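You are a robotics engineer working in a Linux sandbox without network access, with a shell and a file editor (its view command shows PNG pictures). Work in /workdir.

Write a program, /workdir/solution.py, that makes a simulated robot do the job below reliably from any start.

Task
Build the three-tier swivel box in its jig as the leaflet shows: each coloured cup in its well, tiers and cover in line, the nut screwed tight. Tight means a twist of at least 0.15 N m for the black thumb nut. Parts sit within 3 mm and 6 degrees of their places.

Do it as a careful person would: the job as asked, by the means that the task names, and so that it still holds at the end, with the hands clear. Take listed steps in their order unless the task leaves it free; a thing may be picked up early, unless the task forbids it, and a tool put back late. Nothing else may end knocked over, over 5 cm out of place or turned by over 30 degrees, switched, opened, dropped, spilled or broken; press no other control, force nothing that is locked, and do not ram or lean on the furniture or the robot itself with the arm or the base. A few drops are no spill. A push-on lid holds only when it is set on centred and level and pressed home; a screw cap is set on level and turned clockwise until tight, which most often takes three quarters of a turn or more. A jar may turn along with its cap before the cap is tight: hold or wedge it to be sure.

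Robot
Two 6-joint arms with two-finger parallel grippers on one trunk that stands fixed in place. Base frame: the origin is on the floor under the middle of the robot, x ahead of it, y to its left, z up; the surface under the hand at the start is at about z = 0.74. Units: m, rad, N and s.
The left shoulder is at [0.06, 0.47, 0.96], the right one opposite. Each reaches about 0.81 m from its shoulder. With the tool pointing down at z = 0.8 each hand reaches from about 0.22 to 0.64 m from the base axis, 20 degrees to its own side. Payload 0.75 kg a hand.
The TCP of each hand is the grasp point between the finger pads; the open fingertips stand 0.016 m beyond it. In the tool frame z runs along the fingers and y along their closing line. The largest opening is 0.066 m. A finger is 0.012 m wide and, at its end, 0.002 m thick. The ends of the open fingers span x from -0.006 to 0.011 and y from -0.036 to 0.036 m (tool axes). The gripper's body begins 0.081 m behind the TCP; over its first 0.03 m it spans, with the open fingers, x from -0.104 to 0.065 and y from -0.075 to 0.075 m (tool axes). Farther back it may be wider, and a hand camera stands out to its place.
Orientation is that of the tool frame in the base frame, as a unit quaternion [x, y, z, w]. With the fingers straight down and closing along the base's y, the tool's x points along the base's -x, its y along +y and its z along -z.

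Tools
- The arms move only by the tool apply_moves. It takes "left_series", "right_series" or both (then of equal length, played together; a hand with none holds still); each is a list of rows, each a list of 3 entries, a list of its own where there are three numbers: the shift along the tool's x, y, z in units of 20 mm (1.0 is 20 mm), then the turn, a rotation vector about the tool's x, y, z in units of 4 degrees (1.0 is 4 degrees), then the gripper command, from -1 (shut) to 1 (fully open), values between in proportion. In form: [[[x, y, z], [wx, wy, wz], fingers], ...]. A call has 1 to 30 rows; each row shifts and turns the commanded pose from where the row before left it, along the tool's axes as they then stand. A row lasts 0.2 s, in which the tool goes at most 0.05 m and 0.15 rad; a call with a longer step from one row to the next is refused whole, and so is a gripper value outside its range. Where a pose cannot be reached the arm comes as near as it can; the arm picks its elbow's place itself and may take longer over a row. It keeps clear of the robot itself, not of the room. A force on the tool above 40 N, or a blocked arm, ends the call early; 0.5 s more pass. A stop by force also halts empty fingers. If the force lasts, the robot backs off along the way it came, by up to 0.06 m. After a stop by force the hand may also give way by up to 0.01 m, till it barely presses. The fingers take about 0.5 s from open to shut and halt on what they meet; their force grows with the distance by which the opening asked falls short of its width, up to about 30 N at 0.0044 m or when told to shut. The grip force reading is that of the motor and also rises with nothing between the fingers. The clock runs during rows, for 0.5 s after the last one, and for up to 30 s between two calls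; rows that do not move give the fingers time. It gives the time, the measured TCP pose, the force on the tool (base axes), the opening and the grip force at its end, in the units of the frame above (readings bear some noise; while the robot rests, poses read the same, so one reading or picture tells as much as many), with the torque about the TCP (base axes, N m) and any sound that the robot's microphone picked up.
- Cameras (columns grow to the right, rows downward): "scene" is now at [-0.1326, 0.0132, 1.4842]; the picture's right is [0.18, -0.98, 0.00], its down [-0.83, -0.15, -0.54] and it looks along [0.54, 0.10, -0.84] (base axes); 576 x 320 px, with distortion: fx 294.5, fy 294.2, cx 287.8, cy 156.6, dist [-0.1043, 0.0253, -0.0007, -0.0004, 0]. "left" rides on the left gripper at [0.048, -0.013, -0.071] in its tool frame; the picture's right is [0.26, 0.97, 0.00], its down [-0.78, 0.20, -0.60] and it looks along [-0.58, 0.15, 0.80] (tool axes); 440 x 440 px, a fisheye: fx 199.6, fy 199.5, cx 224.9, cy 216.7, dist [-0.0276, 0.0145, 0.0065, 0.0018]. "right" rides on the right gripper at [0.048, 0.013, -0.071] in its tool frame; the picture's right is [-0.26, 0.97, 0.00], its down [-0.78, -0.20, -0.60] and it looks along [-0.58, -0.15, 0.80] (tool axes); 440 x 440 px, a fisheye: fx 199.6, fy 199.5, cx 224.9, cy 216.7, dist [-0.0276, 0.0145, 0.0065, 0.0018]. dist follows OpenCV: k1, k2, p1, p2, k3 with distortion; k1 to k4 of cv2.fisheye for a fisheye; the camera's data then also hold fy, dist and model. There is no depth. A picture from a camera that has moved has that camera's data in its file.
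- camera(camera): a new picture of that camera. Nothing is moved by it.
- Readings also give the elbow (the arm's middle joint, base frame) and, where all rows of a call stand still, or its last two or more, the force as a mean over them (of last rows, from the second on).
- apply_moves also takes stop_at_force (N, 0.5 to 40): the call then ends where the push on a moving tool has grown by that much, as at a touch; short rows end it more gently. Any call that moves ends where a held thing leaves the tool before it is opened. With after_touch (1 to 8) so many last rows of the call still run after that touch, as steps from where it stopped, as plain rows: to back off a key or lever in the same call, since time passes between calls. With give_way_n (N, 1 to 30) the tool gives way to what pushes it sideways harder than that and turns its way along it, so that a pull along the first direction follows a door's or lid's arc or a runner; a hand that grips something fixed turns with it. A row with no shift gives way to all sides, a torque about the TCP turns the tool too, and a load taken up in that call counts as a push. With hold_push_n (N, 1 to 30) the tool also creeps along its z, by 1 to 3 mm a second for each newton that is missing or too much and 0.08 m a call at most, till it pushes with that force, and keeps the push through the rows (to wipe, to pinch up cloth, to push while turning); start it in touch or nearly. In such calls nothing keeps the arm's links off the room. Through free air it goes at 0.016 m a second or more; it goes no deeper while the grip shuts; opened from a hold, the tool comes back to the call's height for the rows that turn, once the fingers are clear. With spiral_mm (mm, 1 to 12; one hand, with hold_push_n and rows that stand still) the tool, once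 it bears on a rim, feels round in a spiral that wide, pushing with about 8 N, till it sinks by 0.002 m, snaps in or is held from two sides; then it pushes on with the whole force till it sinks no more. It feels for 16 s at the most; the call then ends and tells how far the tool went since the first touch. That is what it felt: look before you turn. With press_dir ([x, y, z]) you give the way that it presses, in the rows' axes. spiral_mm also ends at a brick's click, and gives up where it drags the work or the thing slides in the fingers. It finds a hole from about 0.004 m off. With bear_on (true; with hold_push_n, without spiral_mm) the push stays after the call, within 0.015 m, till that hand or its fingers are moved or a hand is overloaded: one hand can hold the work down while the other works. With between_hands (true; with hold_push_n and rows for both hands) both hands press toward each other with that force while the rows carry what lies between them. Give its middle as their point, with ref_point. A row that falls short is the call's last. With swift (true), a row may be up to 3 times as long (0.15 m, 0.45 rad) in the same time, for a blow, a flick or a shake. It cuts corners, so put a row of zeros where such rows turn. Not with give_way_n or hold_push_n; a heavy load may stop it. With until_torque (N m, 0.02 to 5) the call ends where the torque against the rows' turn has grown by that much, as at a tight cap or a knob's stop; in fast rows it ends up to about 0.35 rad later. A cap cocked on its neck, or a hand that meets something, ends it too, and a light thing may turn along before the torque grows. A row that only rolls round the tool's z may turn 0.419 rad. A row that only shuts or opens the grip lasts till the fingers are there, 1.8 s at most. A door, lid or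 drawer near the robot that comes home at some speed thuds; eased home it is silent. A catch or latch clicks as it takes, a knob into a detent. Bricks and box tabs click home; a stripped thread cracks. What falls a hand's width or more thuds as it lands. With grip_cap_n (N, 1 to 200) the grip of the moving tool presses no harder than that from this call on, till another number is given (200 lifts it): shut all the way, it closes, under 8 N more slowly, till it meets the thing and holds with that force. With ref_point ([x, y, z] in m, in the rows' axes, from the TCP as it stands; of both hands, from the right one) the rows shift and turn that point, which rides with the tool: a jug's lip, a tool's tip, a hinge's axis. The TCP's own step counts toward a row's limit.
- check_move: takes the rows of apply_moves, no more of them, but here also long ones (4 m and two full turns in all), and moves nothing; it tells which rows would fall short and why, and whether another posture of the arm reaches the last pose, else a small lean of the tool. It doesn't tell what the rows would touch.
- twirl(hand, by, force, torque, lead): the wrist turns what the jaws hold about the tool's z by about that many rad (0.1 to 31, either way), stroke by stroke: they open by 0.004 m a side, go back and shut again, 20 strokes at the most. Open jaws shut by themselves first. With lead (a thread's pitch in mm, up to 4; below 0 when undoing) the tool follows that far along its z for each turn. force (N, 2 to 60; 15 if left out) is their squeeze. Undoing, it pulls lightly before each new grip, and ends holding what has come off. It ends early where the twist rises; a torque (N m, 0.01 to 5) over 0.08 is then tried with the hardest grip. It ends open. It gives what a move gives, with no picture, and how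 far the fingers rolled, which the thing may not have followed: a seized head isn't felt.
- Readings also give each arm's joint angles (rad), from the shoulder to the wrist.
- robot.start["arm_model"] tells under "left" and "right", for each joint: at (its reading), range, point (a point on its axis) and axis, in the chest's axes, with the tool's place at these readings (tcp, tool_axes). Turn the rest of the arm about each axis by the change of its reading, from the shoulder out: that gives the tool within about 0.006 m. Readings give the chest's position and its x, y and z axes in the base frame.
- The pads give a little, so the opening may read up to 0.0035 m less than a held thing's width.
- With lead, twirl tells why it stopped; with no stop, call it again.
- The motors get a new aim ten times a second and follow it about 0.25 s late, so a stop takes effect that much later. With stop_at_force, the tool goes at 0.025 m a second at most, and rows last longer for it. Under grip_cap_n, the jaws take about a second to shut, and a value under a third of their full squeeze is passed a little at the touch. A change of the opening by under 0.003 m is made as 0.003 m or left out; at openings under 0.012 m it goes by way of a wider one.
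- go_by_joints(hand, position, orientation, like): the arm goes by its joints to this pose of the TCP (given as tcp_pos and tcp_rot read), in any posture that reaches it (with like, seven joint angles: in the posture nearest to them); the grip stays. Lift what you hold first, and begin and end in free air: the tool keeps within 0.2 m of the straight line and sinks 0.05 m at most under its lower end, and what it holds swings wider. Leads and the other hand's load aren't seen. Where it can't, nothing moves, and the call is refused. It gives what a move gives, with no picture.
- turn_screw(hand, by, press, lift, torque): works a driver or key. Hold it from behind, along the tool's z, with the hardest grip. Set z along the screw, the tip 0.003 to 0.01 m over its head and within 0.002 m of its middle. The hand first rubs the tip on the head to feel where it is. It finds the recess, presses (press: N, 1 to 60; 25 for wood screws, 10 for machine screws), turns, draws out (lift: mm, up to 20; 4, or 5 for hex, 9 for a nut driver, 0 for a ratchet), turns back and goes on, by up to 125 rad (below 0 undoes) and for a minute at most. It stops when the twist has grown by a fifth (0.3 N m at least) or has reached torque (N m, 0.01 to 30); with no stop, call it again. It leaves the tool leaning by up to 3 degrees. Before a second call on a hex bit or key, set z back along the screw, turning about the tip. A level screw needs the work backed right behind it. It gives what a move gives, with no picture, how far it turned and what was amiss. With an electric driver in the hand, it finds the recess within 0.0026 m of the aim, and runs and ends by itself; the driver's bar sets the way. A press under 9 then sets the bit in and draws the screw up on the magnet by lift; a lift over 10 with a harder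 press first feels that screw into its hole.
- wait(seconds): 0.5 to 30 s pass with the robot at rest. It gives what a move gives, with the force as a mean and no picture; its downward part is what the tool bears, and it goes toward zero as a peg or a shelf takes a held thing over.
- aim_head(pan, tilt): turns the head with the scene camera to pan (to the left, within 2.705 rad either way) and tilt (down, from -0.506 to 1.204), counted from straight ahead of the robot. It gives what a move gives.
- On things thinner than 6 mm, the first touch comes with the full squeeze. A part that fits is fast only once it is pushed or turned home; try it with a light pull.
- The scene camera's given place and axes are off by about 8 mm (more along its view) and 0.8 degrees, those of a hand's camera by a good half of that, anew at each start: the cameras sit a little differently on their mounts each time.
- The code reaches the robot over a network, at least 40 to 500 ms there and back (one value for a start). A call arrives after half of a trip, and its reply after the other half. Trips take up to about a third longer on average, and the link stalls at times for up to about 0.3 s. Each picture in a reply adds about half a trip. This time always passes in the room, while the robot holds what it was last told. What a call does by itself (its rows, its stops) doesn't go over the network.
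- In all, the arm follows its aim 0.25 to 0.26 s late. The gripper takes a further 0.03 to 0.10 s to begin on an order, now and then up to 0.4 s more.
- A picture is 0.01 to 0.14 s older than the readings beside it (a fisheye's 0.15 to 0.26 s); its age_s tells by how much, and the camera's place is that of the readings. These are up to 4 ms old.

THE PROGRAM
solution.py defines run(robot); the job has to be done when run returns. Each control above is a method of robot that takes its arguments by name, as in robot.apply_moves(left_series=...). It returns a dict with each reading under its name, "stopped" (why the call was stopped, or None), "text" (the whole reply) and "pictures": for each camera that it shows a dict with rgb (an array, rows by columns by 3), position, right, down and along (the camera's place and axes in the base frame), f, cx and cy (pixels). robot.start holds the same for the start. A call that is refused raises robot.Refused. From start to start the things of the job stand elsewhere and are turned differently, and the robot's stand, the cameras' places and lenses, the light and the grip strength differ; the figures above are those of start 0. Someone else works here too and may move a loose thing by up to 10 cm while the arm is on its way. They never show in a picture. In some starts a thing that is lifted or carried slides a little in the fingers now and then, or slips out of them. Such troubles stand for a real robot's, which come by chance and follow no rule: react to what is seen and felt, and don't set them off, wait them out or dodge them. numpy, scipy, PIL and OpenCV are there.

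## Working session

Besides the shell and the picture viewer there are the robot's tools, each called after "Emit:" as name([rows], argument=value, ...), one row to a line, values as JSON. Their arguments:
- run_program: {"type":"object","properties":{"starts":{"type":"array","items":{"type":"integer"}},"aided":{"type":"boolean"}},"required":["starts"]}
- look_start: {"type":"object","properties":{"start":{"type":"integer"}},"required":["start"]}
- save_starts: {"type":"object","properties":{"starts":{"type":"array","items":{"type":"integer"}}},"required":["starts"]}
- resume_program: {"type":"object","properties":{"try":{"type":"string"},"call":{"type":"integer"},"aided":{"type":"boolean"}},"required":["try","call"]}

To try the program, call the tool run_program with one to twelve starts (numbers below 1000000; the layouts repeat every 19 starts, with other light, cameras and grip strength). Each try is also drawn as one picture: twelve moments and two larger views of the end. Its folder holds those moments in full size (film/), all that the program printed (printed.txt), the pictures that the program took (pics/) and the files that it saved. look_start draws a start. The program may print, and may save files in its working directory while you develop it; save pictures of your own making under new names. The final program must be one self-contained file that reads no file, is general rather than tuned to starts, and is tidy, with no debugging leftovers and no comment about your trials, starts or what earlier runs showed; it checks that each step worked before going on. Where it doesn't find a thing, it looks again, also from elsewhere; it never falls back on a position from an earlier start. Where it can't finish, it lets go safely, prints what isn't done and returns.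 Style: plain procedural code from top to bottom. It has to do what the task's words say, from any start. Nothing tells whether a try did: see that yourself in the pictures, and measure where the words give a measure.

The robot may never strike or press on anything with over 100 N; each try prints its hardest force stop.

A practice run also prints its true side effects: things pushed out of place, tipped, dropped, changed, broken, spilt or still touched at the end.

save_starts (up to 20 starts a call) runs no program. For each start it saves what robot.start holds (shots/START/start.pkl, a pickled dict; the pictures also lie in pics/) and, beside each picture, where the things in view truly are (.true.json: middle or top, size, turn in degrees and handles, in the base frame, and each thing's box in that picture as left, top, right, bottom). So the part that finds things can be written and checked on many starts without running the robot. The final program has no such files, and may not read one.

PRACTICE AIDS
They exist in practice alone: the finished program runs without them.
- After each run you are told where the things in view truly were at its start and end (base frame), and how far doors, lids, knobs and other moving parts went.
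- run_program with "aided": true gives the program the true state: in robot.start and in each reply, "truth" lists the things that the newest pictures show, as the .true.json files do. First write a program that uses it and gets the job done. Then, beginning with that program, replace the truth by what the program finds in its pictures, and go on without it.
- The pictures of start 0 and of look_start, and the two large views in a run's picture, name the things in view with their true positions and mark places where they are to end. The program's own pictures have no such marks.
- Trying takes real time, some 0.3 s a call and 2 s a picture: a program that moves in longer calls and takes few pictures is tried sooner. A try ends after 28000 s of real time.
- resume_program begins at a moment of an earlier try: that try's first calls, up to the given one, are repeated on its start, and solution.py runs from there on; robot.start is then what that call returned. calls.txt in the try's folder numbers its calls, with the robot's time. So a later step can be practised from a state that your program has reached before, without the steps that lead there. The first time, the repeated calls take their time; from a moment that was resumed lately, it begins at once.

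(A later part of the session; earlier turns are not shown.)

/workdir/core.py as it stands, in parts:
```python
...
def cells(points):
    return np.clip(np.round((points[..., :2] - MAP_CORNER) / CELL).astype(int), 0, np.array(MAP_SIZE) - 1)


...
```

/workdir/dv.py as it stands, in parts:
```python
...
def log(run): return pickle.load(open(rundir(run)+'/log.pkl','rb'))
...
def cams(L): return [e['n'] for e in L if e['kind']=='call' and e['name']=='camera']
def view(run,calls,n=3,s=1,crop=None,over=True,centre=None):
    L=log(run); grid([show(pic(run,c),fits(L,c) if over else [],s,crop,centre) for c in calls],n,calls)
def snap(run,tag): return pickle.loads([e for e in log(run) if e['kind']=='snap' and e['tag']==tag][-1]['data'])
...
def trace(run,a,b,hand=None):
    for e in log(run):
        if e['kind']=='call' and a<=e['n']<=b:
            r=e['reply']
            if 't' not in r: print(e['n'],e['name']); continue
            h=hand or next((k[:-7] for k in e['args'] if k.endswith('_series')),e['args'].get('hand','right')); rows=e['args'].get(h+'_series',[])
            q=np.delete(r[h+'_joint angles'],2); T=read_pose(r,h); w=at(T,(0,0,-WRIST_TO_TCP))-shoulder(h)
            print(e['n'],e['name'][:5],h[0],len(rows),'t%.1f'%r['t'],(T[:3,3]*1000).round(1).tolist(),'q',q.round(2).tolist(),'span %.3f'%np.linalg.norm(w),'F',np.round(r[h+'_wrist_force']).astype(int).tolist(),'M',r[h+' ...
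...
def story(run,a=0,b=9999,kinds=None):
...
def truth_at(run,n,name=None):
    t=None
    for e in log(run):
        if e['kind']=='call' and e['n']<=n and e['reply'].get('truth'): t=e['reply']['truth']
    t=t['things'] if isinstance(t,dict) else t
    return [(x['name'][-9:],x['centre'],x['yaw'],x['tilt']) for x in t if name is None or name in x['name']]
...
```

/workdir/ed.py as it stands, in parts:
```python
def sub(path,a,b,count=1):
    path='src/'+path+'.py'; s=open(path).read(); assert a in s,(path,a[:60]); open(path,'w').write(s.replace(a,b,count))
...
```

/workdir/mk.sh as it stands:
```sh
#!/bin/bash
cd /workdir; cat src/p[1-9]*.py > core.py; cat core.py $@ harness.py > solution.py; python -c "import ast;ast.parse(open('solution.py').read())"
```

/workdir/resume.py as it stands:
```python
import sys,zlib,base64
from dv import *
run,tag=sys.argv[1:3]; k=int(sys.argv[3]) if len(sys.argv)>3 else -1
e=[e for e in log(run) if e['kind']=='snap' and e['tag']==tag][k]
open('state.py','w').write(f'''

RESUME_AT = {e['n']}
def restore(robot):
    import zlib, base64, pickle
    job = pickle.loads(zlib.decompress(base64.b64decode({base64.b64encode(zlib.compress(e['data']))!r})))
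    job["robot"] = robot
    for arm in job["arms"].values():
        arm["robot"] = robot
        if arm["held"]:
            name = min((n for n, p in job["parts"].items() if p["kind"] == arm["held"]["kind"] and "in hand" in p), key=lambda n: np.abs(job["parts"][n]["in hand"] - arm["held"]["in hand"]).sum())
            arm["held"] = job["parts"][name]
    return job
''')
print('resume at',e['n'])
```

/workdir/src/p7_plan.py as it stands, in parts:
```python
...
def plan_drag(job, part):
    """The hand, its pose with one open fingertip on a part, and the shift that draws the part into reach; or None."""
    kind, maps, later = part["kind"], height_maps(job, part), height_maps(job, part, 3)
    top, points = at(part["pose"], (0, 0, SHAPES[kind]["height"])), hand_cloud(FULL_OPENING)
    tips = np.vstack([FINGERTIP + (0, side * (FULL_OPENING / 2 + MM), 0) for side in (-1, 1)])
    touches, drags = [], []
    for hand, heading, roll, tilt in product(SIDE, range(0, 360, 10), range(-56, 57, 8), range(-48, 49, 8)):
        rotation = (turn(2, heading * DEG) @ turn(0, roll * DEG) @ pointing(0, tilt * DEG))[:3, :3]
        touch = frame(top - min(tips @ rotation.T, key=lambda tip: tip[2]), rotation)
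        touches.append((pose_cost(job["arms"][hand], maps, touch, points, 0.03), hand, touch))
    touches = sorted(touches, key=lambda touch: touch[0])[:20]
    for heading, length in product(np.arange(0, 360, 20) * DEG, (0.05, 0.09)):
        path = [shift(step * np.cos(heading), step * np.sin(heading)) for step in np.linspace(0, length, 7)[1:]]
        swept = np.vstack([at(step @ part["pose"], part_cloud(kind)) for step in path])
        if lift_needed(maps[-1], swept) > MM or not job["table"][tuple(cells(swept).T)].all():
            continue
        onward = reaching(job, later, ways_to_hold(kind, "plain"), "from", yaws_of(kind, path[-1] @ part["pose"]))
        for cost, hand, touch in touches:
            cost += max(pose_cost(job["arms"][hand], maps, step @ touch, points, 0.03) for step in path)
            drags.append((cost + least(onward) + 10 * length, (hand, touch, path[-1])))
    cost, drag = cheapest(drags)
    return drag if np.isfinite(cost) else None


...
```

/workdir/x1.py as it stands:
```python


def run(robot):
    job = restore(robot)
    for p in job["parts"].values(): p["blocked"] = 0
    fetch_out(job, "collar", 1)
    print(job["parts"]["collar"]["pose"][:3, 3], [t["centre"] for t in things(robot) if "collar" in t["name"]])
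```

```bash
cd /workdir; cat src/p3_track.py src/p5_calib.py src/p6_find.py
```

```text
# ---------------------------------------------------------------- fitting shapes to pictures

FISHEYE_RADIUS = 208


def project(picture, points):
    """Pixels of points given in the camera's frame."""
    x, y, z = np.moveaxis(points, -1, 0)
    d = picture["dist"]
    if picture["model"] == "fisheye":
        radius = np.hypot(x, y) + 1e-12
        angle = np.arctan2(radius, z)
        a2 = angle * angle
        scale = angle * (1 + a2 * (d[0] + a2 * (d[1] + a2 * (d[2] + a2 * d[3])))) / radius
        u, v = scale * x, scale * y
    else:
        x, y = x / z, y / z
        r2 = x * x + y * y
        scale = 1 + r2 * (d[0] + r2 * (d[1] + r2 * d[4]))
        u = x * scale + 2 * d[2] * x * y + d[3] * (r2 + 2 * x * x)
        v = y * scale + 2 * d[3] * x * y + d[2] * (r2 + 2 * y * y)
    return np.stack([picture["f"] * u + picture["cx"], picture["fy"] * v + picture["cy"]], -1)


def in_view(picture, pixels):
    height, width = picture["rgb"].shape[:2]
    inside = (pixels > 4).all(-1) & (pixels < [width - 5, height - 5]).all(-1)
    if picture["model"] == "fisheye":
        inside &= np.hypot(pixels[..., 0] - picture["cx"], pixels[..., 1] - picture["cy"]) < FISHEYE_RADIUS
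    return inside


def given_pose(picture):
    u, _, v = np.linalg.svd(np.array([picture["right"], picture["down"], picture["along"]]).T)
    return frame(picture["position"], u @ v)


def hidden(points, eye, planes):
    """Which points a convex solid hides from the eye."""
    start = planes[:, :3] @ eye + planes[:, 3]
    slope = (points - eye) @ planes[:, :3].T
    meet = -start / np.where(slope == 0, 1e-12, slope)
    return np.where(slope < 0, meet, 0).max(1).clip(0) < np.where(slope >= 0, meet, 1).min(1).clip(None, 1)


def silhouette(points, eye, step=1.5 * MM):
    """The outline of a convex body as seen from the eye, as rows of point and direction."""
    view = points.mean(0) - eye
    view /= np.linalg.norm(view)
    rays = points - eye
    flat = rays @ np.linalg.svd(view[None])[2][1:].T / (rays @ view)[:, None]
    loop = points[cv2.convexHull(np.float32(flat * 1000), returnPoints=False)[:, 0]]
    loop = np.vstack([loop, loop[:1]])
    length = np.r_[0, np.cumsum(np.linalg.norm(np.cross(np.diff(loop, axis=0), view), axis=1))]
    along = np.arange(0, length[-1], step) + np.array([[-0.6 * step], [0], [0.6 * step]])
    before, here, after = np.stack([np.interp(along % length[-1], length, c) for c in loop.T], -1)
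    return np.c_[here, (after - before) / np.linalg.norm(after - before, axis=1)[:, None]]


def outline(picture, shape, pose, blocks):
    """Visible edge points of a shape at `pose` (camera frame), with their pixels and normals."""
    eye = inv(pose)[:3, 3]
    edges = np.vstack([shape["edges"]] + [silhouette(body, eye) for body in shape["rounds"]])
    for planes in shape["solids"]:
        edges = edges[~hidden(edges[:, :3], eye, planes)]
    for place, planes in blocks:
        local = inv(place)
        edges = edges[~hidden(at(local @ pose, edges[:, :3]), local[:3, 3], planes)]
    points = at(pose, edges[:, :3])
    pixels = project(picture, points)
    way = (project(picture, at(pose, edges[:, :3] + 1e-4 * edges[:, 3:])) - pixels) / 1e-4
    size = np.linalg.norm(way, axis=1)
    good = in_view(picture, pixels) & (points[:, 2] > 0.01)
    good &= size > 0.12 * picture["f"] / np.linalg.norm(points, axis=1)
    return edges[good, :3], pixels[good], way[good, ::-1] * [-1, 1] / size[good, None]


def features(picture):
    """Brightness and two colour contrasts, all logarithmic so that the light matters little."""
    if "features" not in picture:
        red, green, blue = np.moveaxis(np.log(picture["rgb"].astype(np.float32) + 40), 2, 0)
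        picture["features"] = np.dstack([(red + green + blue) / 3, 0.8 * (blue - red), green - (red + blue) / 2])
    return picture["features"]


def edges_across(picture, pixels, normals, reach):
    """Offsets and strengths of the four best edges along each normal."""
    steps = np.arange(-reach - 2, reach + 2.01, 0.5)
    profile = 0
    for aside in (-1.5, -0.5, 0.5, 1.5):
        spots = np.float32((pixels + aside * normals[:, ::-1] * [1, -1])[:, None] + steps[:, None] * normals[:, None])
        profile = profile + cv2.remap(features(picture), spots, None, cv2.INTER_CUBIC, None, cv2.BORDER_REPLICATE)
    slope = np.linalg.norm(gaussian_filter1d(profile / 2, 1.2, axis=1, order=1)[:, 3:-3], axis=2)
    before, here, after = slope[:, :-2], slope[:, 1:-1], slope[:, 2:]
    peaks = np.where((here > before) & (here >= after), here, 0)
    offsets = steps[4:-4] + 0.25 * (before - after) / np.minimum(before - 2 * here + after, -1e-9)
    best = np.argsort(-peaks, axis=1)[:, :4]
    strengths = np.take_along_axis(peaks, best, 1)
    return np.where(strengths > 0, np.take_along_axis(offsets, best, 1), 99), strengths


def pixel_slopes(picture, pose, points):
    """How the points' pixels move with each of the six nudges of the pose."""
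    moved = np.array([project(picture, at(pose @ nudge(step), points)) for step in np.eye(7, 6) * 1e-5])
    return np.moveaxis(moved[:6] - moved[6], 0, -1) / 1e-5


def refine(picture, shape, guess, doubt, blocks, start=None, reaches=(4, 2.5, 2)):
    """The pose near `guess` that lays the shape's edges best on the picture's; None if it is out of sight."""
    prior = np.linalg.inv(doubt)
    pose = guess if start is None else start
    for reach in reaches:
        points, pixels, normals = outline(picture, shape, pose, blocks)
        if len(points) < 12:
            return None
        offsets, strengths = edges_across(picture, pixels, normals, reach)
        slopes = np.einsum("nk,nkj->nj", normals, pixel_slopes(picture, pose, points))
        belief = strengths ** 2 / (strengths ** 2 + 0.04 ** 2) * (0.3 + 0.7 * strengths / (strengths[:, :1] + 1e-9))
        share = 1 / np.exp(-cdist(pixels, pixels, "sqeuclidean") / 2.5).sum(1)
        so_far, step = gap(guess, pose), np.zeros(6)
        for sigma in np.geomspace(reach / 2, max(0.45, reach / 6), 6):
            weights = belief * np.exp(-0.5 * ((offsets - (slopes @ step)[:, None]) / sigma) ** 2)
            weights *= share[:, None] / (weights.sum(1, keepdims=True) + 0.1)
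            trust = 0.3 / max(sigma, 0.5) ** 2
            info = trust * slopes.T @ (slopes * weights.sum(1)[:, None])
            step = np.linalg.solve(info + prior, trust * slopes.T @ (weights * offsets).sum(1) - prior @ so_far)
        pose = pose @ nudge(step)
    off = gap(guess, pose)
    return {"pose": pose, "info": info, "pull": prior @ off, "surprise": off @ prior @ off,
            "score": weights.sum() / share.sum(), "size": share.sum(), "points": points, "weights": weights.sum(1) / share}


def evidence(fit):
    """How much of a picture's edges a fit explains, less what it claims in vain and how far it strays."""
    return (fit["score"] - 0.45) * fit["size"] - 0.25 * fit["surprise"]


def edge_maps(picture):
    """For twelve directions, how much each pixel looks like an edge across that direction."""
    if "edge maps" not in picture:
        smooth = cv2.GaussianBlur(features(picture), (0, 0), 0.8)
        gx, gy = cv2.Sobel(smooth, -1, 1, 0) / 8, cv2.Sobel(smooth, -1, 0, 1) / 8
        xx, xy, yy = (gx * gx).sum(2), (gx * gy).sum(2), (gy * gy).sum(2)
        strength = np.sqrt(xx + yy) / (np.sqrt(xx + yy) + 0.05)
        agree = [((xx - yy) * np.cos(a) + 2 * xy * np.sin(a)) / (xx + yy + 1e-9) for a in np.arange(12) * np.pi / 6]
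        picture["edge maps"] = np.float32([cv2.GaussianBlur(a.clip(0, 1) ** 4 * strength, (0, 0), 1) for a in agree])
    return picture["edge maps"]


def search(picture, shape, guess, doubt, blocks, draws=3000, tries=3):
    """Like refine, but first tries many poses within the doubt."""
    points, pixels, normals = outline(picture, shape, guess, blocks)
    if len(points) < 12:
        return None
    points, pixels, normals = [rows[::max(1, len(rows) // 150)] for rows in (points, pixels, normals)]
    maps = edge_maps(picture)
    layer = np.round(np.arctan2(normals[:, 1], normals[:, 0]) * 12 / np.pi).astype(int)[:, None] % 12
    root = np.linalg.cholesky(doubt)
    slopes = np.float32(pixel_slopes(picture, guess, points) @ root)
    random = np.random.default_rng(0)
    pool = 1.2 * random.normal(size=(1, draws, 6))
    for scatter in (0.5, 0.3, 0.2, 0.1, 0):
        flat = pool.reshape(-1, 6)
        u, v = np.moveaxis(np.float32(pixels[:, :, None] + 0.5) + slopes @ np.float32(flat.T), 1, 0).astype(np.int32)
        rates = maps[layer, v.clip(0, maps.shape[1] - 1), u.clip(0, maps.shape[2] - 1)].mean(0)
        rates = (rates - 0.002 * (flat ** 2).sum(1)).reshape(len(pool), -1)
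        if len(pool) == 1:
            leaders = flat[np.argsort(-rates[0])[:30]]
        else:
            leaders = pool[np.arange(len(pool)), rates.argmax(1)][np.argsort(-rates.max(1))]
        pool = leaders[:, None] + scatter * random.normal(size=(30, 30, 6)) * np.linspace(0, 1.4, 30)[:, None]
    fits, tried = [], []
    for leader in leaders:
        across = np.einsum("nk,nkj,j->n", normals, slopes, leader)
        if len(tried) < tries and all(np.std(across - other) > 1.2 for other in tried):
            tried.append(across)
            fits.append(refine(picture, shape, guess, doubt, blocks, guess @ nudge(root @ leader)))
    return max(filter(None, fits), key=evidence, default=None)


# ---------------------------------------------------------------- calibration
# An arm's errors are six joint offsets, a shift of its shoulder and a nudge of its camera.

def fit_mount(arm, picture):
    """Find the camera's true seat from the open fingers in its picture."""
    picture = dict(picture, features=features(dict(picture)) * np.float32([0.35, 0.1, 0.1]))
    doubt = spread((2.8, 2.8, 7), 0.35, arm["given mount"])
    fit = search(picture, finger_shape(arm["opening"]), inv(arm["given mount"]), doubt, [], tries=4)
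    good = fit is not None and fit["score"] > 0.55
    arm["mount"] = inv(fit["pose"]) if good else arm["given mount"]
    if good:
        doubt = np.linalg.inv(np.linalg.inv(doubt) + fit["info"]) + spread(0.4, 0.1)
    carry = adjoint(inv(arm["mount"]))
    arm["prior"] = np.diag(np.r_[3.5 * DEG, np.full(5, 2.5 * DEG), 0.02, 0.02, 0.006, np.zeros(6)] ** 2)
    arm["prior"][9:, 9:] = carry @ doubt @ carry.T
    arm["doubt"] = arm["prior"]
    return good


def camera_at(arm, q):
    """The camera's true pose, and how it moves (in world axes) with each of the arm's errors."""
    errors = arm["errors"]
    pose, screws = forward(arm["hand"], q + errors[:6])
    base = frame(errors[6:9])
    camera = base @ pose @ arm["mount"] @ nudge(errors[9:])
    return camera, np.c_[adjoint(base) @ screws, np.eye(6, 3), adjoint(camera)]


def take_picture(arm):
    """A hand camera's picture, with its true pose, the doubt about that, and what the hand itself hides."""
    picture = dict(arm["robot"].camera(camera=arm["hand"])["pictures"][arm["hand"]])
    q = inverse(arm["hand"], given_pose(picture) @ inv(arm["given mount"]))
    picture["q"] = arm["q"] = arm["q"] + wrap(q - arm["q"])
    place_picture(arm, picture)
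    seat = inv(picture["pose"]) @ picture["tool"]
    picture["blocks"] = [(seat, PALM_SOLID)] + [(seat @ shift(y=side * arm["opening"] / 2), planes)
                                               for side in (-1, 1) for planes in FINGER_SOLIDS[side]]
    return picture


def place_picture(arm, picture):
    picture["pose"], slopes = camera_at(arm, picture["q"])
    picture["tool"] = tool_at(arm, picture["q"])
    picture["doubt"] = slopes @ arm["doubt"] @ slopes.T + spread(0.4, 0.15, picture["tool"])


def doubt_at(picture, pose):
    """The camera's doubt, as doubt about a thing at this pose."""
    carry = adjoint(inv(pose))
    return carry @ picture["doubt"] @ carry.T


def calibrate(arm, jig, picture, fit):
    """Add a sighting of the jig, and solve for the errors that explain all sightings best."""
    soften = np.linalg.inv(np.eye(6) + fit["info"] @ spread(0.3, 0.1, inv(jig) @ picture["tool"]))
    arm["sightings"].append((picture["q"], fit["pose"], soften @ fit["info"], soften @ fit["pull"]))
    prior = np.linalg.inv(arm["prior"])
    for stage in range(4):
        info, pull = prior, -prior @ arm["errors"]
        for q, seen, weight, bias in arm["sightings"]:
            camera, slopes = camera_at(arm, q)
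            slopes = -adjoint(inv(jig)) @ slopes
            off = gap(seen, inv(camera) @ jig)
            trust = 1 / (1 + off @ weight @ off / 20) if stage > 1 else 1
            info = info + trust * slopes.T @ weight @ slopes
            pull = pull + trust * slopes.T @ (bias - weight @ off)
        arm["doubt"] = np.linalg.inv(info)
        arm["errors"] = arm["errors"] + arm["doubt"] @ pull
    place_picture(arm, picture)


# ---------------------------------------------------------------- finding things on the table

CELL = 2 * MM
MAP_CORNER = np.array([0.08, -0.7])
MAP_SIZE = (420, 700)
MAP_POINTS = np.dstack([*(np.indices(MAP_SIZE) * CELL + MAP_CORNER[:, None, None]), np.full(MAP_SIZE, TABLE)])
CUP_HUES = {"red": 209, "orange": 186, "yellow": 160, "green": 75, "blue": -9, "purple": 277}


def cells(points):
    return np.clip(np.round((points[..., :2] - MAP_CORNER) / CELL).astype(int), 0, np.array(MAP_SIZE) - 1)


def footprint(points):
    return cv2.convexHull(np.int32(cells(points)[:, ::-1]))


def disc(radius):
    return cv2.getStructuringElement(cv2.MORPH_ELLIPSE, (2 * round(radius / CELL) + 1,) * 2)


def top_view(picture, height, blocks=()):
    """The picture's features laid flat on the map at a height above the table, and which cells it shows."""
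    points = at(inv(picture["pose"]) @ shift(z=height), MAP_POINTS)
    pixels = project(picture, points)
    steep = picture["pose"][2, 3] - TABLE - height > 0.38 * np.linalg.norm(points, axis=2)
    shown = in_view(picture, pixels) & (points[..., 2] > 0) & steep
    coarse = shown[1::3, 1::3].copy()
    for place, planes in blocks:
        coarse[coarse] = ~hidden(at(inv(place), points[1::3, 1::3][coarse]), inv(place)[:3, 3], planes)
    shown &= cv2.erode(cv2.resize(np.uint8(coarse), MAP_SIZE[::-1]), disc(CELL)) > 0
    return cv2.remap(features(picture), np.float32(pixels), None, cv2.INTER_LINEAR), shown


def table_colour(picture):
    """The commonest colour of the middle of the table."""
    view, shown = top_view(picture, 0, picture.get("blocks", ()))
    middle = np.hypot(MAP_POINTS[..., 0] - 0.42, MAP_POINTS[..., 1] / 1.5) < 0.22
    return np.median(view[shown & middle], axis=0)


def unlike_table(view, colour):
    return np.clip((np.linalg.norm(view[..., 1:] - colour[1:], axis=2) - 0.08) / 0.06, 0, 1)


def patches(stuff, shown, length, width, yaws, least):
    """Places where a rounded patch of this size is filled and has bare table round it, best first."""
    reach = round((length / 2 + 0.02) / CELL)
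    x, y = (np.indices((2 * reach + 1,) * 2) - reach) * CELL
    corner = width / 2 if length == width else 4 * MM
    filled, bare = np.float32(stuff * shown), np.float32((1 - stuff) * shown)
    rates = []
    for yaw in yaws:
        along, across = np.abs(x * np.cos(yaw) + y * np.sin(yaw)), np.abs(y * np.cos(yaw) - x * np.sin(yaw))
        out = np.hypot((along - length / 2 + corner).clip(0), (across - width / 2 + corner).clip(0)) - corner
        inner, outer = np.float32(out < -2 * MM), np.float32(np.abs(out - 0.004 - 0.15 * width) < 3 * MM)
        rates.append(cv2.filter2D(filled, -1, inner / inner.sum()) + cv2.filter2D(bare, -1, outer / outer.sum()) - 1)
    best, which = np.max(rates, 0), np.argmax(rates, 0)
    found = []
    while best.max() > least and len(found) < 12:
        near = cv2.GaussianBlur(best, (0, 0), 1.5) + 0.1 * best
        cell = np.unravel_index(np.where(best > least, near, -9).argmax(), MAP_SIZE)
        found.append(upright(*MAP_POINTS[cell], yaws[which[cell]]))
        best[np.linalg.norm(MAP_POINTS - MAP_POINTS[cell], axis=2) < 0.4 * (length + width) / 2 + 0.01] = -1
    return found


def colour_at(picture, pose, points):
    pixels = project(picture, at(inv(picture["pose"]) @ pose, points))
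    return np.median(cv2.remap(features(picture), np.float32(pixels[None]), None, cv2.INTER_LINEAR)[0], axis=0)


def lying(millimetres, degrees, kind):
    """The doubt about a part that lies flat."""
    return spread((millimetres, millimetres, 0.3), (0.1, 0.1, 0.01 if SHAPES[kind]["round"] else degrees))


def fit_part(picture, kind, pose, doubt, blocks, draws=3000):
    """A part's pose in the world and how well the picture bears it out."""
    fit = search(picture, SHAPES[kind], inv(picture["pose"]) @ pose, doubt_at(picture, pose) + doubt, blocks, draws)
    if fit is None:
        return 0, pose
    seen = picture["pose"] @ fit["pose"]
    return fit["score"], upright(*seen[:3, 3], yaw_of(seen))


def name_of(picture, kind, pose, table):
    """What a thing of this shape is, going by its colour."""
    height = SHAPES[kind]["height"] / MM
    if not SHAPES[kind]["round"]:
        light = colour_at(picture, pose, ring(40, 0, height, 8)[:, :3] * [1, 2, 1])
        pale = light[0] > table[0] + 0.04
        return ("cover" if pale else None) if kind == "cover" else "pale tier" if pale else "dark tier"
    light, blue, green = colour_at(picture, pose, ring(0, 0, height, 0.38 * SHAPES[kind]["width"] / MM)[:, :3])
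    hue, strength = np.arctan2(green, blue), np.hypot(green, blue)
    if kind == "nut":
        return "nut" if strength < 0.2 and light < table[0] - 0.15 else None
    if kind == "collar":
        return "collar" if strength > 0.25 and abs(wrap(hue - 160 * DEG)) < 30 * DEG else None
    return min(CUP_HUES, key=lambda name: abs(wrap(hue - CUP_HUES[name] * DEG))) + " cup" if strength > 0.25 else None


def hole_first(picture, pose):
    """The cover's pose with its x towards the end that has the dark hole."""
    darkness = [colour_at(picture, end, ring(POST_X, 0, COVER_HEIGHT, 7)[:, :3])[0]
                - min(colour_at(picture, end, ring(POST_X + x, y, COVER_HEIGHT, 1)[:, :3])[0]
                      for x in (-2, 0, 2) for y in (-2, 0, 2)) for end in (pose, pose @ turn(2, np.pi))]
    return pose @ turn(2, np.pi * np.argmax(darkness)), abs(darkness[0] - darkness[1]) > 0.15


def spot_parts(picture, table, blocks):
    """The parts that lie on the table in a picture: for each name, how good the sight is and the pose."""
    found, taken = {}, np.zeros(MAP_SIZE, np.uint8)
    for kinds, height, least in ((("tier", "cover"), 10, 0.6), (("cup", "nut"), 11, 0.6), (("collar",), 5, 0.55)):
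        view, shown = top_view(picture, height * MM, blocks)
        size = np.ptp(SHAPES[kinds[-1]]["body"], axis=0)
        is_round = SHAPES[kinds[0]]["round"]
        yaws = [0] if is_round else np.arange(0, 180, 10) * DEG
        for place in patches(unlike_table(view, table), shown, size[0], size[0] if is_round else size[1], yaws, least):
            if taken[tuple(cells(place[:3, 3]))]:
                continue
            options = []
            for kind, yaw in [(kind, yaw) for kind in kinds for yaw in ([0, np.pi] if kind == "tier" else [0])]:
                score, pose = fit_part(picture, kind, place @ turn(2, yaw), lying(3.5, 4, kind), blocks, 1000)
                name = name_of(picture, kind, pose, table)
                options += [(score, name, pose, kind)] if name else []
            score, name, pose, kind = max(options, key=lambda option: option[0], default=(0,) * 4)
            pose, sure = hole_first(picture, pose) if name == "cover" else (pose, True)
            if score > (0.58 if is_round else 0.66) and sure:
                cv2.fillConvexPoly(taken, footprint(at(pose, SHAPES[kind]["body"])), 1)
                worth = score - np.linalg.norm(picture["pose"][:3, 3] - pose[:3, 3])
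                if worth > found.get(name, [-9])[0]:
                    found[name] = (worth, pose)
    return found


def spot_jigs(picture):
    """Where the scene picture may show the jig, likeliest first."""
    view, shown = top_view(picture, BOARD[5] * MM)
    stuff, fits = unlike_table(view, table_colour(picture)), []
    for place in patches(stuff, shown, 0.17, 0.09, np.arange(0, 180, 10) * DEG, 0.35)[:5]:
        for pose in (place, place @ turn(2, np.pi)):
            fit = search(picture, JIG, inv(picture["pose"]) @ pose, spread((8, 8, 2), (0.5, 0.5, 4)), [])
            if fit:
                seen = picture["pose"] @ fit["pose"]
                fits.append((fit["score"], upright(*seen[:2, 3], TABLE, yaw_of(seen))))
    return sorted(fits, key=lambda fit: -fit[0])
```

```bash
cd /workdir; cat dv.py ed.py; cat t15.py; nproc
```

```text
import pickle, json, glob, os, sys
from core import *
import core
core.note=core.say=core.snapshot=lambda *a,**k:None
core.f1=lambda v,k=1000: np.round(np.asarray(v)*k,1).tolist()
np.set_printoptions(precision=4, suppress=True, linewidth=170)
def rundir(run): return sorted(glob.glob(f'/workdir/runs/{run}*'))[0] if not os.path.isdir(f'/workdir/runs/{run}') else f'/workdir/runs/{run}'
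import functools
@functools.lru_cache(8)
def log(run): return pickle.load(open(rundir(run)+'/log.pkl','rb'))
def pic(run,call):
    c=cams(log(run)); f=sorted(glob.glob(rundir(run)+'/pics/*.png'),key=lambda f:int(os.path.basename(f).split('_')[0]))[c.index(call)-len(c)]; p=json.load(open(f[:-4]+'.json')); p['rgb']=cv2.imread(f)[:,:,::-1].copy(); p['call']=call; p['name']=f.split('_')[-1][:-4]; return p
def save(im,name='a'): cv2.imwrite(f'/workdir/v/{name}.png',np.ascontiguousarray(im[:,:,::-1]) if im.ndim==3 else im)
def grid(ims,n,labels=None,name='a'):
    ims=[np.ascontiguousarray(i).copy() for i in ims]
    for k,i in enumerate(ims): cv2.putText(i,str(k if labels is None else labels[k]),(3,14),0,0.45,(255,255,0),1,cv2.LINE_AA)
    while len(ims)%n: ims.append(ims[0]*0)
    save(np.vstack([np.hstack(ims[i:i+n]) for i in range(0,len(ims),n)]),name)
def show(p,fits=(),s=1,crop=None,centre=None):
    im=cv2.resize(p['rgb'],None,fx=s,fy=s,interpolation=cv2.INTER_CUBIC); allv=[]
    for f in fits:
        if f is None: continue
        uv=project(p,at(f['pose'],f['points'])); allv.append(uv)
        for q,w in zip(uv,f['weights']): cv2.circle(im,tuple(np.round(((q+.5)*s-.5)*16).astype(int)),10,(0,255,0) if w>0.5 else (255,0,255),-1,cv2.LINE_AA,4)
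    if crop:
        if centre is None: uv=np.vstack(allv) if allv else np.array([[225,217]]); centre=(uv.min(0)+uv.max(0))/2
        im=cv2.getRectSubPix(im,(crop,crop),(float(round(centre[0]*s)),float(round(centre[1]*s))))
    return np.ascontiguousarray(im[::-1,::-1]) if p['model']=='fisheye' else im
def fits(L,call): return [e['fit'] for e in L if e['kind']=='fit' and e['call']==call]
def cams(L): return [e['n'] for e in L if e['kind']=='call' and e['name']=='camera']
def view(run,calls,n=3,s=1,crop=None,over=True,centre=None):
    L=log(run); grid([show(pic(run,c),fits(L,c) if over else [],s,crop,centre) for c in calls],n,calls)
def snap(run,tag): return pickle.loads([e for e in log(run) if e['kind']=='snap' and e['tag']==tag][-1]['data'])
def flat(p,x0,x1,y0,y1,res,z=0.745):
    X,Y=np.meshgrid(np.arange(x1,x0,-res),np.arange(y1,y0,-res),indexing='ij'); P=at(inv(p['pose']),np.dstack([X,Y,0*X+z])); uv=project(p,P).astype(np.float32)
    return cv2.remap(p['rgb'],uv,None,cv2.INTER_LINEAR)*(in_view(p,uv)&(P[...,2]>0))[...,None].astype(np.uint8)
def survey(run):
    L=log(run); return [dict(pic(run,e['picture']['call']),**e['picture']) for e in L if e['kind']=='survey']
def trace(run,a,b,hand=None):
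    for e in log(run):
        if e['kind']=='call' and a<=e['n']<=b:
            r=e['reply']
            if 't' not in r: print(e['n'],e['name']); continue
            h=hand or next((k[:-7] for k in e['args'] if k.endswith('_series')),e['args'].get('hand','right')); rows=e['args'].get(h+'_series',[])
            q=np.delete(r[h+'_joint angles'],2); T=read_pose(r,h); w=at(T,(0,0,-WRIST_TO_TCP))-shoulder(h)
            print(e['n'],e['name'][:5],h[0],len(rows),'t%.1f'%r['t'],(T[:3,3]*1000).round(1).tolist(),'q',q.round(2).tolist(),'span %.3f'%np.linalg.norm(w),'F',np.round(r[h+'_wrist_force']).astype(int).tolist(),'M',r[h+'_ft_torque'],'w',r[h+'_gripper_width'],'STOP' if r['stopped'] else '')
def lags(run,hand,a=0,b=9999,start=None):
    """replay commanded poses; returns list of (n, q_cmd, q_read)"""
    s=int(run.split('start')[1].split('_')[0]); out=[]; c=None
    for e in log(run):
        if e['kind']=='first': c=read_pose(e['reply'],hand)
    if c is None: c=read_pose(pickle.load(open(f'/workdir/shots/{s}/start.pkl','rb')),hand)
    for e in log(run):
        if e['kind']!='call' or 't' not in e['reply']: continue
        rows=e['args'].get(hand+'_series',[])
        for r in rows: c=c@nudge(np.r_[np.array(r[0])*.02,np.array(r[1])*4*DEG])
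        arm={'hand':hand}; note_readings(arm,e['reply'])
        if e['reply']['stopped'] and rows: c=read_pose(e['reply'],hand)
        if rows and a<=e['n']<=b: out.append((e['n'],inverse(hand,c),arm['q'],len(rows)))
    return out
f1=lambda v,k=1000: np.round(np.asarray(v)*k,1).tolist()
def story(run,a=0,b=9999,kinds=None):
    o=''
    for e in log(run):
        if not a<=e.get('n',0)<=b or (kinds and e['kind'] not in kinds): continue
        k=e['kind']
        if k=='leg': g=e['leg']; o+='\n%d %s %s %s t%.0f c%.1f:'%(e['n'],e['name'],g['hand'][0],'' if g['final'] else 'STAGE',-np.arcsin((g['to']@g['grasp'])[2,0])/DEG,g['cost'])
        elif k=='part': o+=' p%.2f/%.1f,%.1f'%(e['score'],np.hypot(*e['moved'][:2])*1000,e['moved'][2]*1000)
        elif k=='grasp': o+=' G%s'%f1(e['miss'])
        elif k=='lined': o+=' L@%d%s'%(e['n'],f1(e['miss']))
        elif k=='dip': o+=' dip%.1f%s'%(e['sunk']*1000,f1(e['miss'][:2]))
        elif k=='down': o+=' D%s'%f1(e['miss'])
        elif k=='say': o+=' '+e['what']
    print(o.replace(', ',','))
def truth_at(run,n,name=None):
    t=None
    for e in log(run):
        if e['kind']=='call' and e['n']<=n and e['reply'].get('truth'): t=e['reply']['truth']
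    t=t['things'] if isinstance(t,dict) else t
    return [(x['name'][-9:],x['centre'],x['yaw'],x['tilt']) for x in t if name is None or name in x['name']]
def text(run,n): return [e['text'] for e in log(run) if e['kind']=='call' and e['n']==n][0]
def incs(run,hand,a,b):
    Z=lags(run,hand)
    for p,c in zip(Z,Z[1:]):
        if a<=c[0]<=b: print(c[0],c[3],'cmd',np.round((c[1]-p[1])*1000).astype(int),'got',np.round((c[2]-p[2])*1000).astype(int),'lag',np.round((c[2]-c[1]-sag(hand,c[2]))*1000).astype(int),'d',f1(forward(hand,c[2])[0][:3,3]-forward(hand,p[2])[0][:3,3]))
def hand_blocks(e,opening):
    seat=inv(e['cam'])@e['tool']
    return [(seat,PALM_SOLID)]+[(seat@shift(y=side*opening/2),pl) for side in(-1,1) for pl in FINGER_SOLIDS[side]]
def cases(runs,what,near=0.16):
    """(picture, fit entry, blocks, held) for close sightings of a kind"""
    out=[]
    for run in runs:
        L=log(run); last=None; done=set()
        for e in L:
            if e['kind']=='call' and 't' in e['reply']: last=e['reply']
            if e['kind']=='fit' and e['what']==what and e['fit'] and e['fit']['score']>0.55 and e['call'] not in done and np.linalg.norm(e['fit']['pose'][:3,3])<near:
                done.add(e['call']); p=pic(run,e['call']); p['pose']=e['cam']; p['tool']=e['tool']; h=p['name']
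                out.append((p,e,hand_blocks(e,last[h+'_gripper_width']),last[h+'_grip_force']>10))
    return out
TN={'tier':'tier','cover':'cover','collar':'collar','nut':'nut','cup':'cup'}
def true_near(run,n,pos,kind):
    t=None
    for e in log(run):
        if e['kind']=='call' and e['n']==n: t=e['reply'].get('truth')
    if not t: return None
    t=t['things'] if isinstance(t,dict) else t
    t=[x for x in t if kind in x['name'] and 'bottom' not in x['name']]
    return min(t,key=lambda x:np.linalg.norm(np.array(x['centre'])-pos),default=None)
def w2t(run):
    """world (program) -> true base frame"""
    jig=snap(run,'surveyed')['jig']; t=[x for x in truth_at(run,cams(log(run))[1],'bottom')][0]
    return upright(*t[1][:2],TABLE,t[2]*DEG)@inv(jig)
def sub(path,a,b,count=1):
    path='src/'+path+'.py'; s=open(path).read(); assert a in s,(path,a[:60]); open(path,'w').write(s.replace(a,b,count))
def between(path,a,b,new):
    path='src/'+path+'.py'; s=open(path).read(); i=s.index(a); j=s.index(b,i) if b else len(s); open(path,'w').write(s[:i]+new+s[j:])
# offline planner test
from dv import *
import time
def desc(job,leg):
    T=leg['to']@leg['grasp']; a=job['arms'][leg['hand']]
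    return '%s%s%.0f'%(leg['hand'][0],'P' if leg['grasp'][1,1]>0 and abs(leg['grasp'][0,3])>0.03 and leg.get('final') else '',-np.arcsin(T[2,0])/DEG)
def simulate(job):
    o=''; ok=True
    def aside(name):
        nonlocal o
        leg=plan_aside(job,job['parts'][name])
        if leg is None: o+=' [aside %s NONE]'%name[:3]; return False
        o+=' [aside %s %s]'%(name[:3],desc(job,leg)); job['parts'][name]['pose']=leg['to']; return True
    core.set_aside=lambda job,name: aside(name)
    for index,(name,x,level) in enumerate(STEPS):
        for later,_,_ in STEPS[index+1:] if name in SLABS else []:
            if hemmed_in(job,job['parts'][later],level+1): aside(later)
        part=job['parts'][name]; goal,rise=goal_of(job,part['kind'],x,level); o+=' '+name[:3]; moved=set()
        for _ in range(6):
            if part['pose'] is None: break
            leg=plan(job,part,goal,rise)
            if leg is None:
                try: make_room(job,name,moved); continue
                except RuntimeError: o+=' FAIL(%d,%d)'%tuple((part['pose'][:2,3]-job['jig'][:2,3])*1000); ok=False; break
            o+=(':' if leg['final'] else '>')+desc(job,leg)+('/%.0f'%leg['cost'] if leg['final'] else ''); part['pose']=leg['to']
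            if leg['final']: break
        part['placed']=True; part['pose']=goal if part['kind']!='cup' else shift(z=-.014)@goal
    try:
        h,g,s,e=best_stroke(job); o+=' screw %s%.0f/%.0f'%(h[0],np.arccos(-g[2,2])/DEG,(s-e)/DEG)
    except RuntimeError: o+=' NOSCREW'; ok=False
    return ok,o
if __name__=='__main__':
    for run in sorted(glob.glob('runs/%s*'%sys.argv[1])):
        t=time.time(); print(run[-3:],*simulate(snap(run[5:],'surveyed')),'%.0fs'%(time.time()-t),flush=True)
2
```

```bash
cd /workdir; python - <<'E'
from ed import *
sub('p7_plan','or not job["table"][tuple(cells(swept).T)].all():','or job["table"][tuple(cells(swept).T)].mean() < 0.85:')
E
python resume.py 022_start255 surveyed -1; ./mk.sh state.py x1.py
```

```text
resume at 38
```

Emit:
resume_program(try="022_start255", call=38, aided=true)

```text
start 255: the program ran to its end; ended at 107 s after 10 calls; force stops 0; side effects: none; picture: runs/026_start255/film.png
truly, at the start (base frame, m): pale tier middle [0.564, 0.27, 0.751], turned -32.0 degrees; dark tier middle [0.573, -0.174, 0.751], turned 108.0 degrees; swivel cover middle [0.396, -0.34, 0.746], turned 64.0 degrees; little lacquered cup middle [0.389, 0.155, 0.748], turned 15.0 degrees; little lacquered cup middle [0.388, -0.057, 0.748], turned 6.0 degrees; little lacquered cup middle [0.441, -0.177, 0.748], turned -91.0 degrees; little lacquered cup middle [0.418, 0.084, 0.748], turned -173.0 degrees; little lacquered cup middle [0.408, 0.232, 0.748], turned -87.0 degrees; little lacquered cup middle [0.519, 0.129, 0.748], turned 106.0 degrees; black thumb nut middle [0.356, -0.159, 0.752], turned -3.0 degrees; bottom tier middle [0.5, -0.02, 0.793], turned -90.0 degrees
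truly, at the end (base frame, m): pale tier middle [0.564, 0.27, 0.751], turned -32.0 degrees; dark tier middle [0.573, -0.174, 0.751], turned 108.0 degrees; swivel cover middle [0.396, -0.34, 0.746], turned 64.0 degrees; little lacquered cup middle [0.389, 0.155, 0.748], turned 15.0 degrees; little lacquered cup middle [0.388, -0.057, 0.748], turned 6.0 degrees; little lacquered cup middle [0.441, -0.177, 0.748], turned -91.0 degrees; little lacquered cup middle [0.418, 0.084, 0.748], turned -173.0 degrees; little lacquered cup middle [0.408, 0.232, 0.748], turned -87.0 degrees; little lacquered cup middle [0.519, 0.129, 0.748], turned 106.0 degrees; brass collar middle [0.556, 0.104, 0.744], turned -108.0 degrees; black thumb nut middle [0.356, -0.159, 0.752], turned -3.0 degrees; bottom tier middle [0.5, -0.02, 0.793], turned -90.0 degrees; leaflet middle [0.743, -0.017, 0.873], turned -90.0 degrees; stepped roof middle [0.4, -0.64, 0.769], turned -90.0 degrees; grooved post middle [0.55, -0.512, 0.797], turned -90.0 degrees; grooved post middle [0.55, -0.578, 0.797], turned 0.0 degrees
[0.54207784 0.11048832 0.73996659] [[0.556, 0.104, 0.744]]
calls 48 t 106.8 cpu 7
```

```bash
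cd /workdir; python -c "
from dv import *
story('026'); trace('026',38,60)
print(truth_at('022_start255',38,'collar'))
j=snap('022_start255','surveyed'); print(j['parts']['collar']['pose'][:3,3], j['jig'][:3,3])
print(cams(log('026')))
view('026',cams(log('026')),3)
"
```

```text
 
drag left [0.1,-0.8,-0.6] [-15.6,88.6,0.0] p0.00/0.0,0.0 D[1.1,-0.3,1.5] p0.61/1.0,-0.0 D[1.1,-1.0,4.4] D[0.8,-1.1,5.7]
39 apply l 1 t83.2 [379.3, 294.7, 930.7] q [0.49, 0.12, 1.86, 0.03, 1.18, 0.54] span 0.407 F [-4, 3, 1] M [-0.17, -0.24, 0.0] w 0.066 
40 apply l 30 t89.8 [548.4, 13.2, 804.6] q [0.57, 1.03, 1.03, 1.12, 0.73, 2.14] span 0.554 F [-17, 11, 7] M [0.02, 0.15, -0.24] w 0.066 
41 camera
42 apply l 8 t92.3 [550.0, 13.2, 785.1] q [0.57, 1.07, 1.02, 1.18, 0.71, 2.08] span 0.555 F [-6, 5, 6] M [0.02, 0.2, -0.34] w 0.066 
43 camera
44 apply l 6 t94.5 [549.4, 13.4, 775.2] q [0.57, 1.09, 1.02, 1.2, 0.7, 2.06] span 0.556 F [-15, 8, 9] M [0.21, -0.31, 0.3] w 0.0658 
45 apply l 19 t98.9 [534.5, 101.1, 777.7] q [0.44, 0.91, 1.4, 1.4, 0.76, 1.7] span 0.500 F [14, -8, -6] M [0.16, -0.22, 0.04] w 0.0658 
46 apply l 4 t100.3 [531.9, 105.4, 797.9] q [0.43, 0.85, 1.43, 1.34, 0.76, 1.77] span 0.494 F [15, -8, -11] M [0.17, -0.2, 0.36] w 0.066 
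47 apply l 29 t106.8 [556.1, 128.9, 904.1] q [0.59, 0.9, 0.66, 0.04, 1.43, -0.01] span 0.590 F [2, -1, 6] M [0.24, 0.21, -0.02] w 0.066 
48 camera
[]
[0.558  0.0216 0.7399] [ 0.4862 -0.0129  0.74  ]
[41, 43, 48]
```

View /workdir/v/a.png

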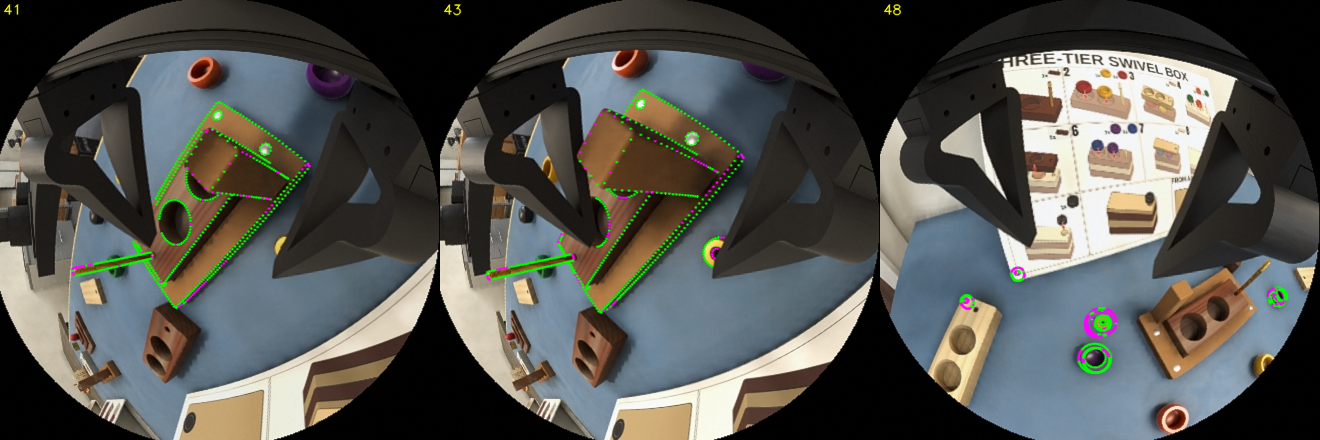

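```bash
cd /workdir; ./mk.sh
```

```text
(no output)
```

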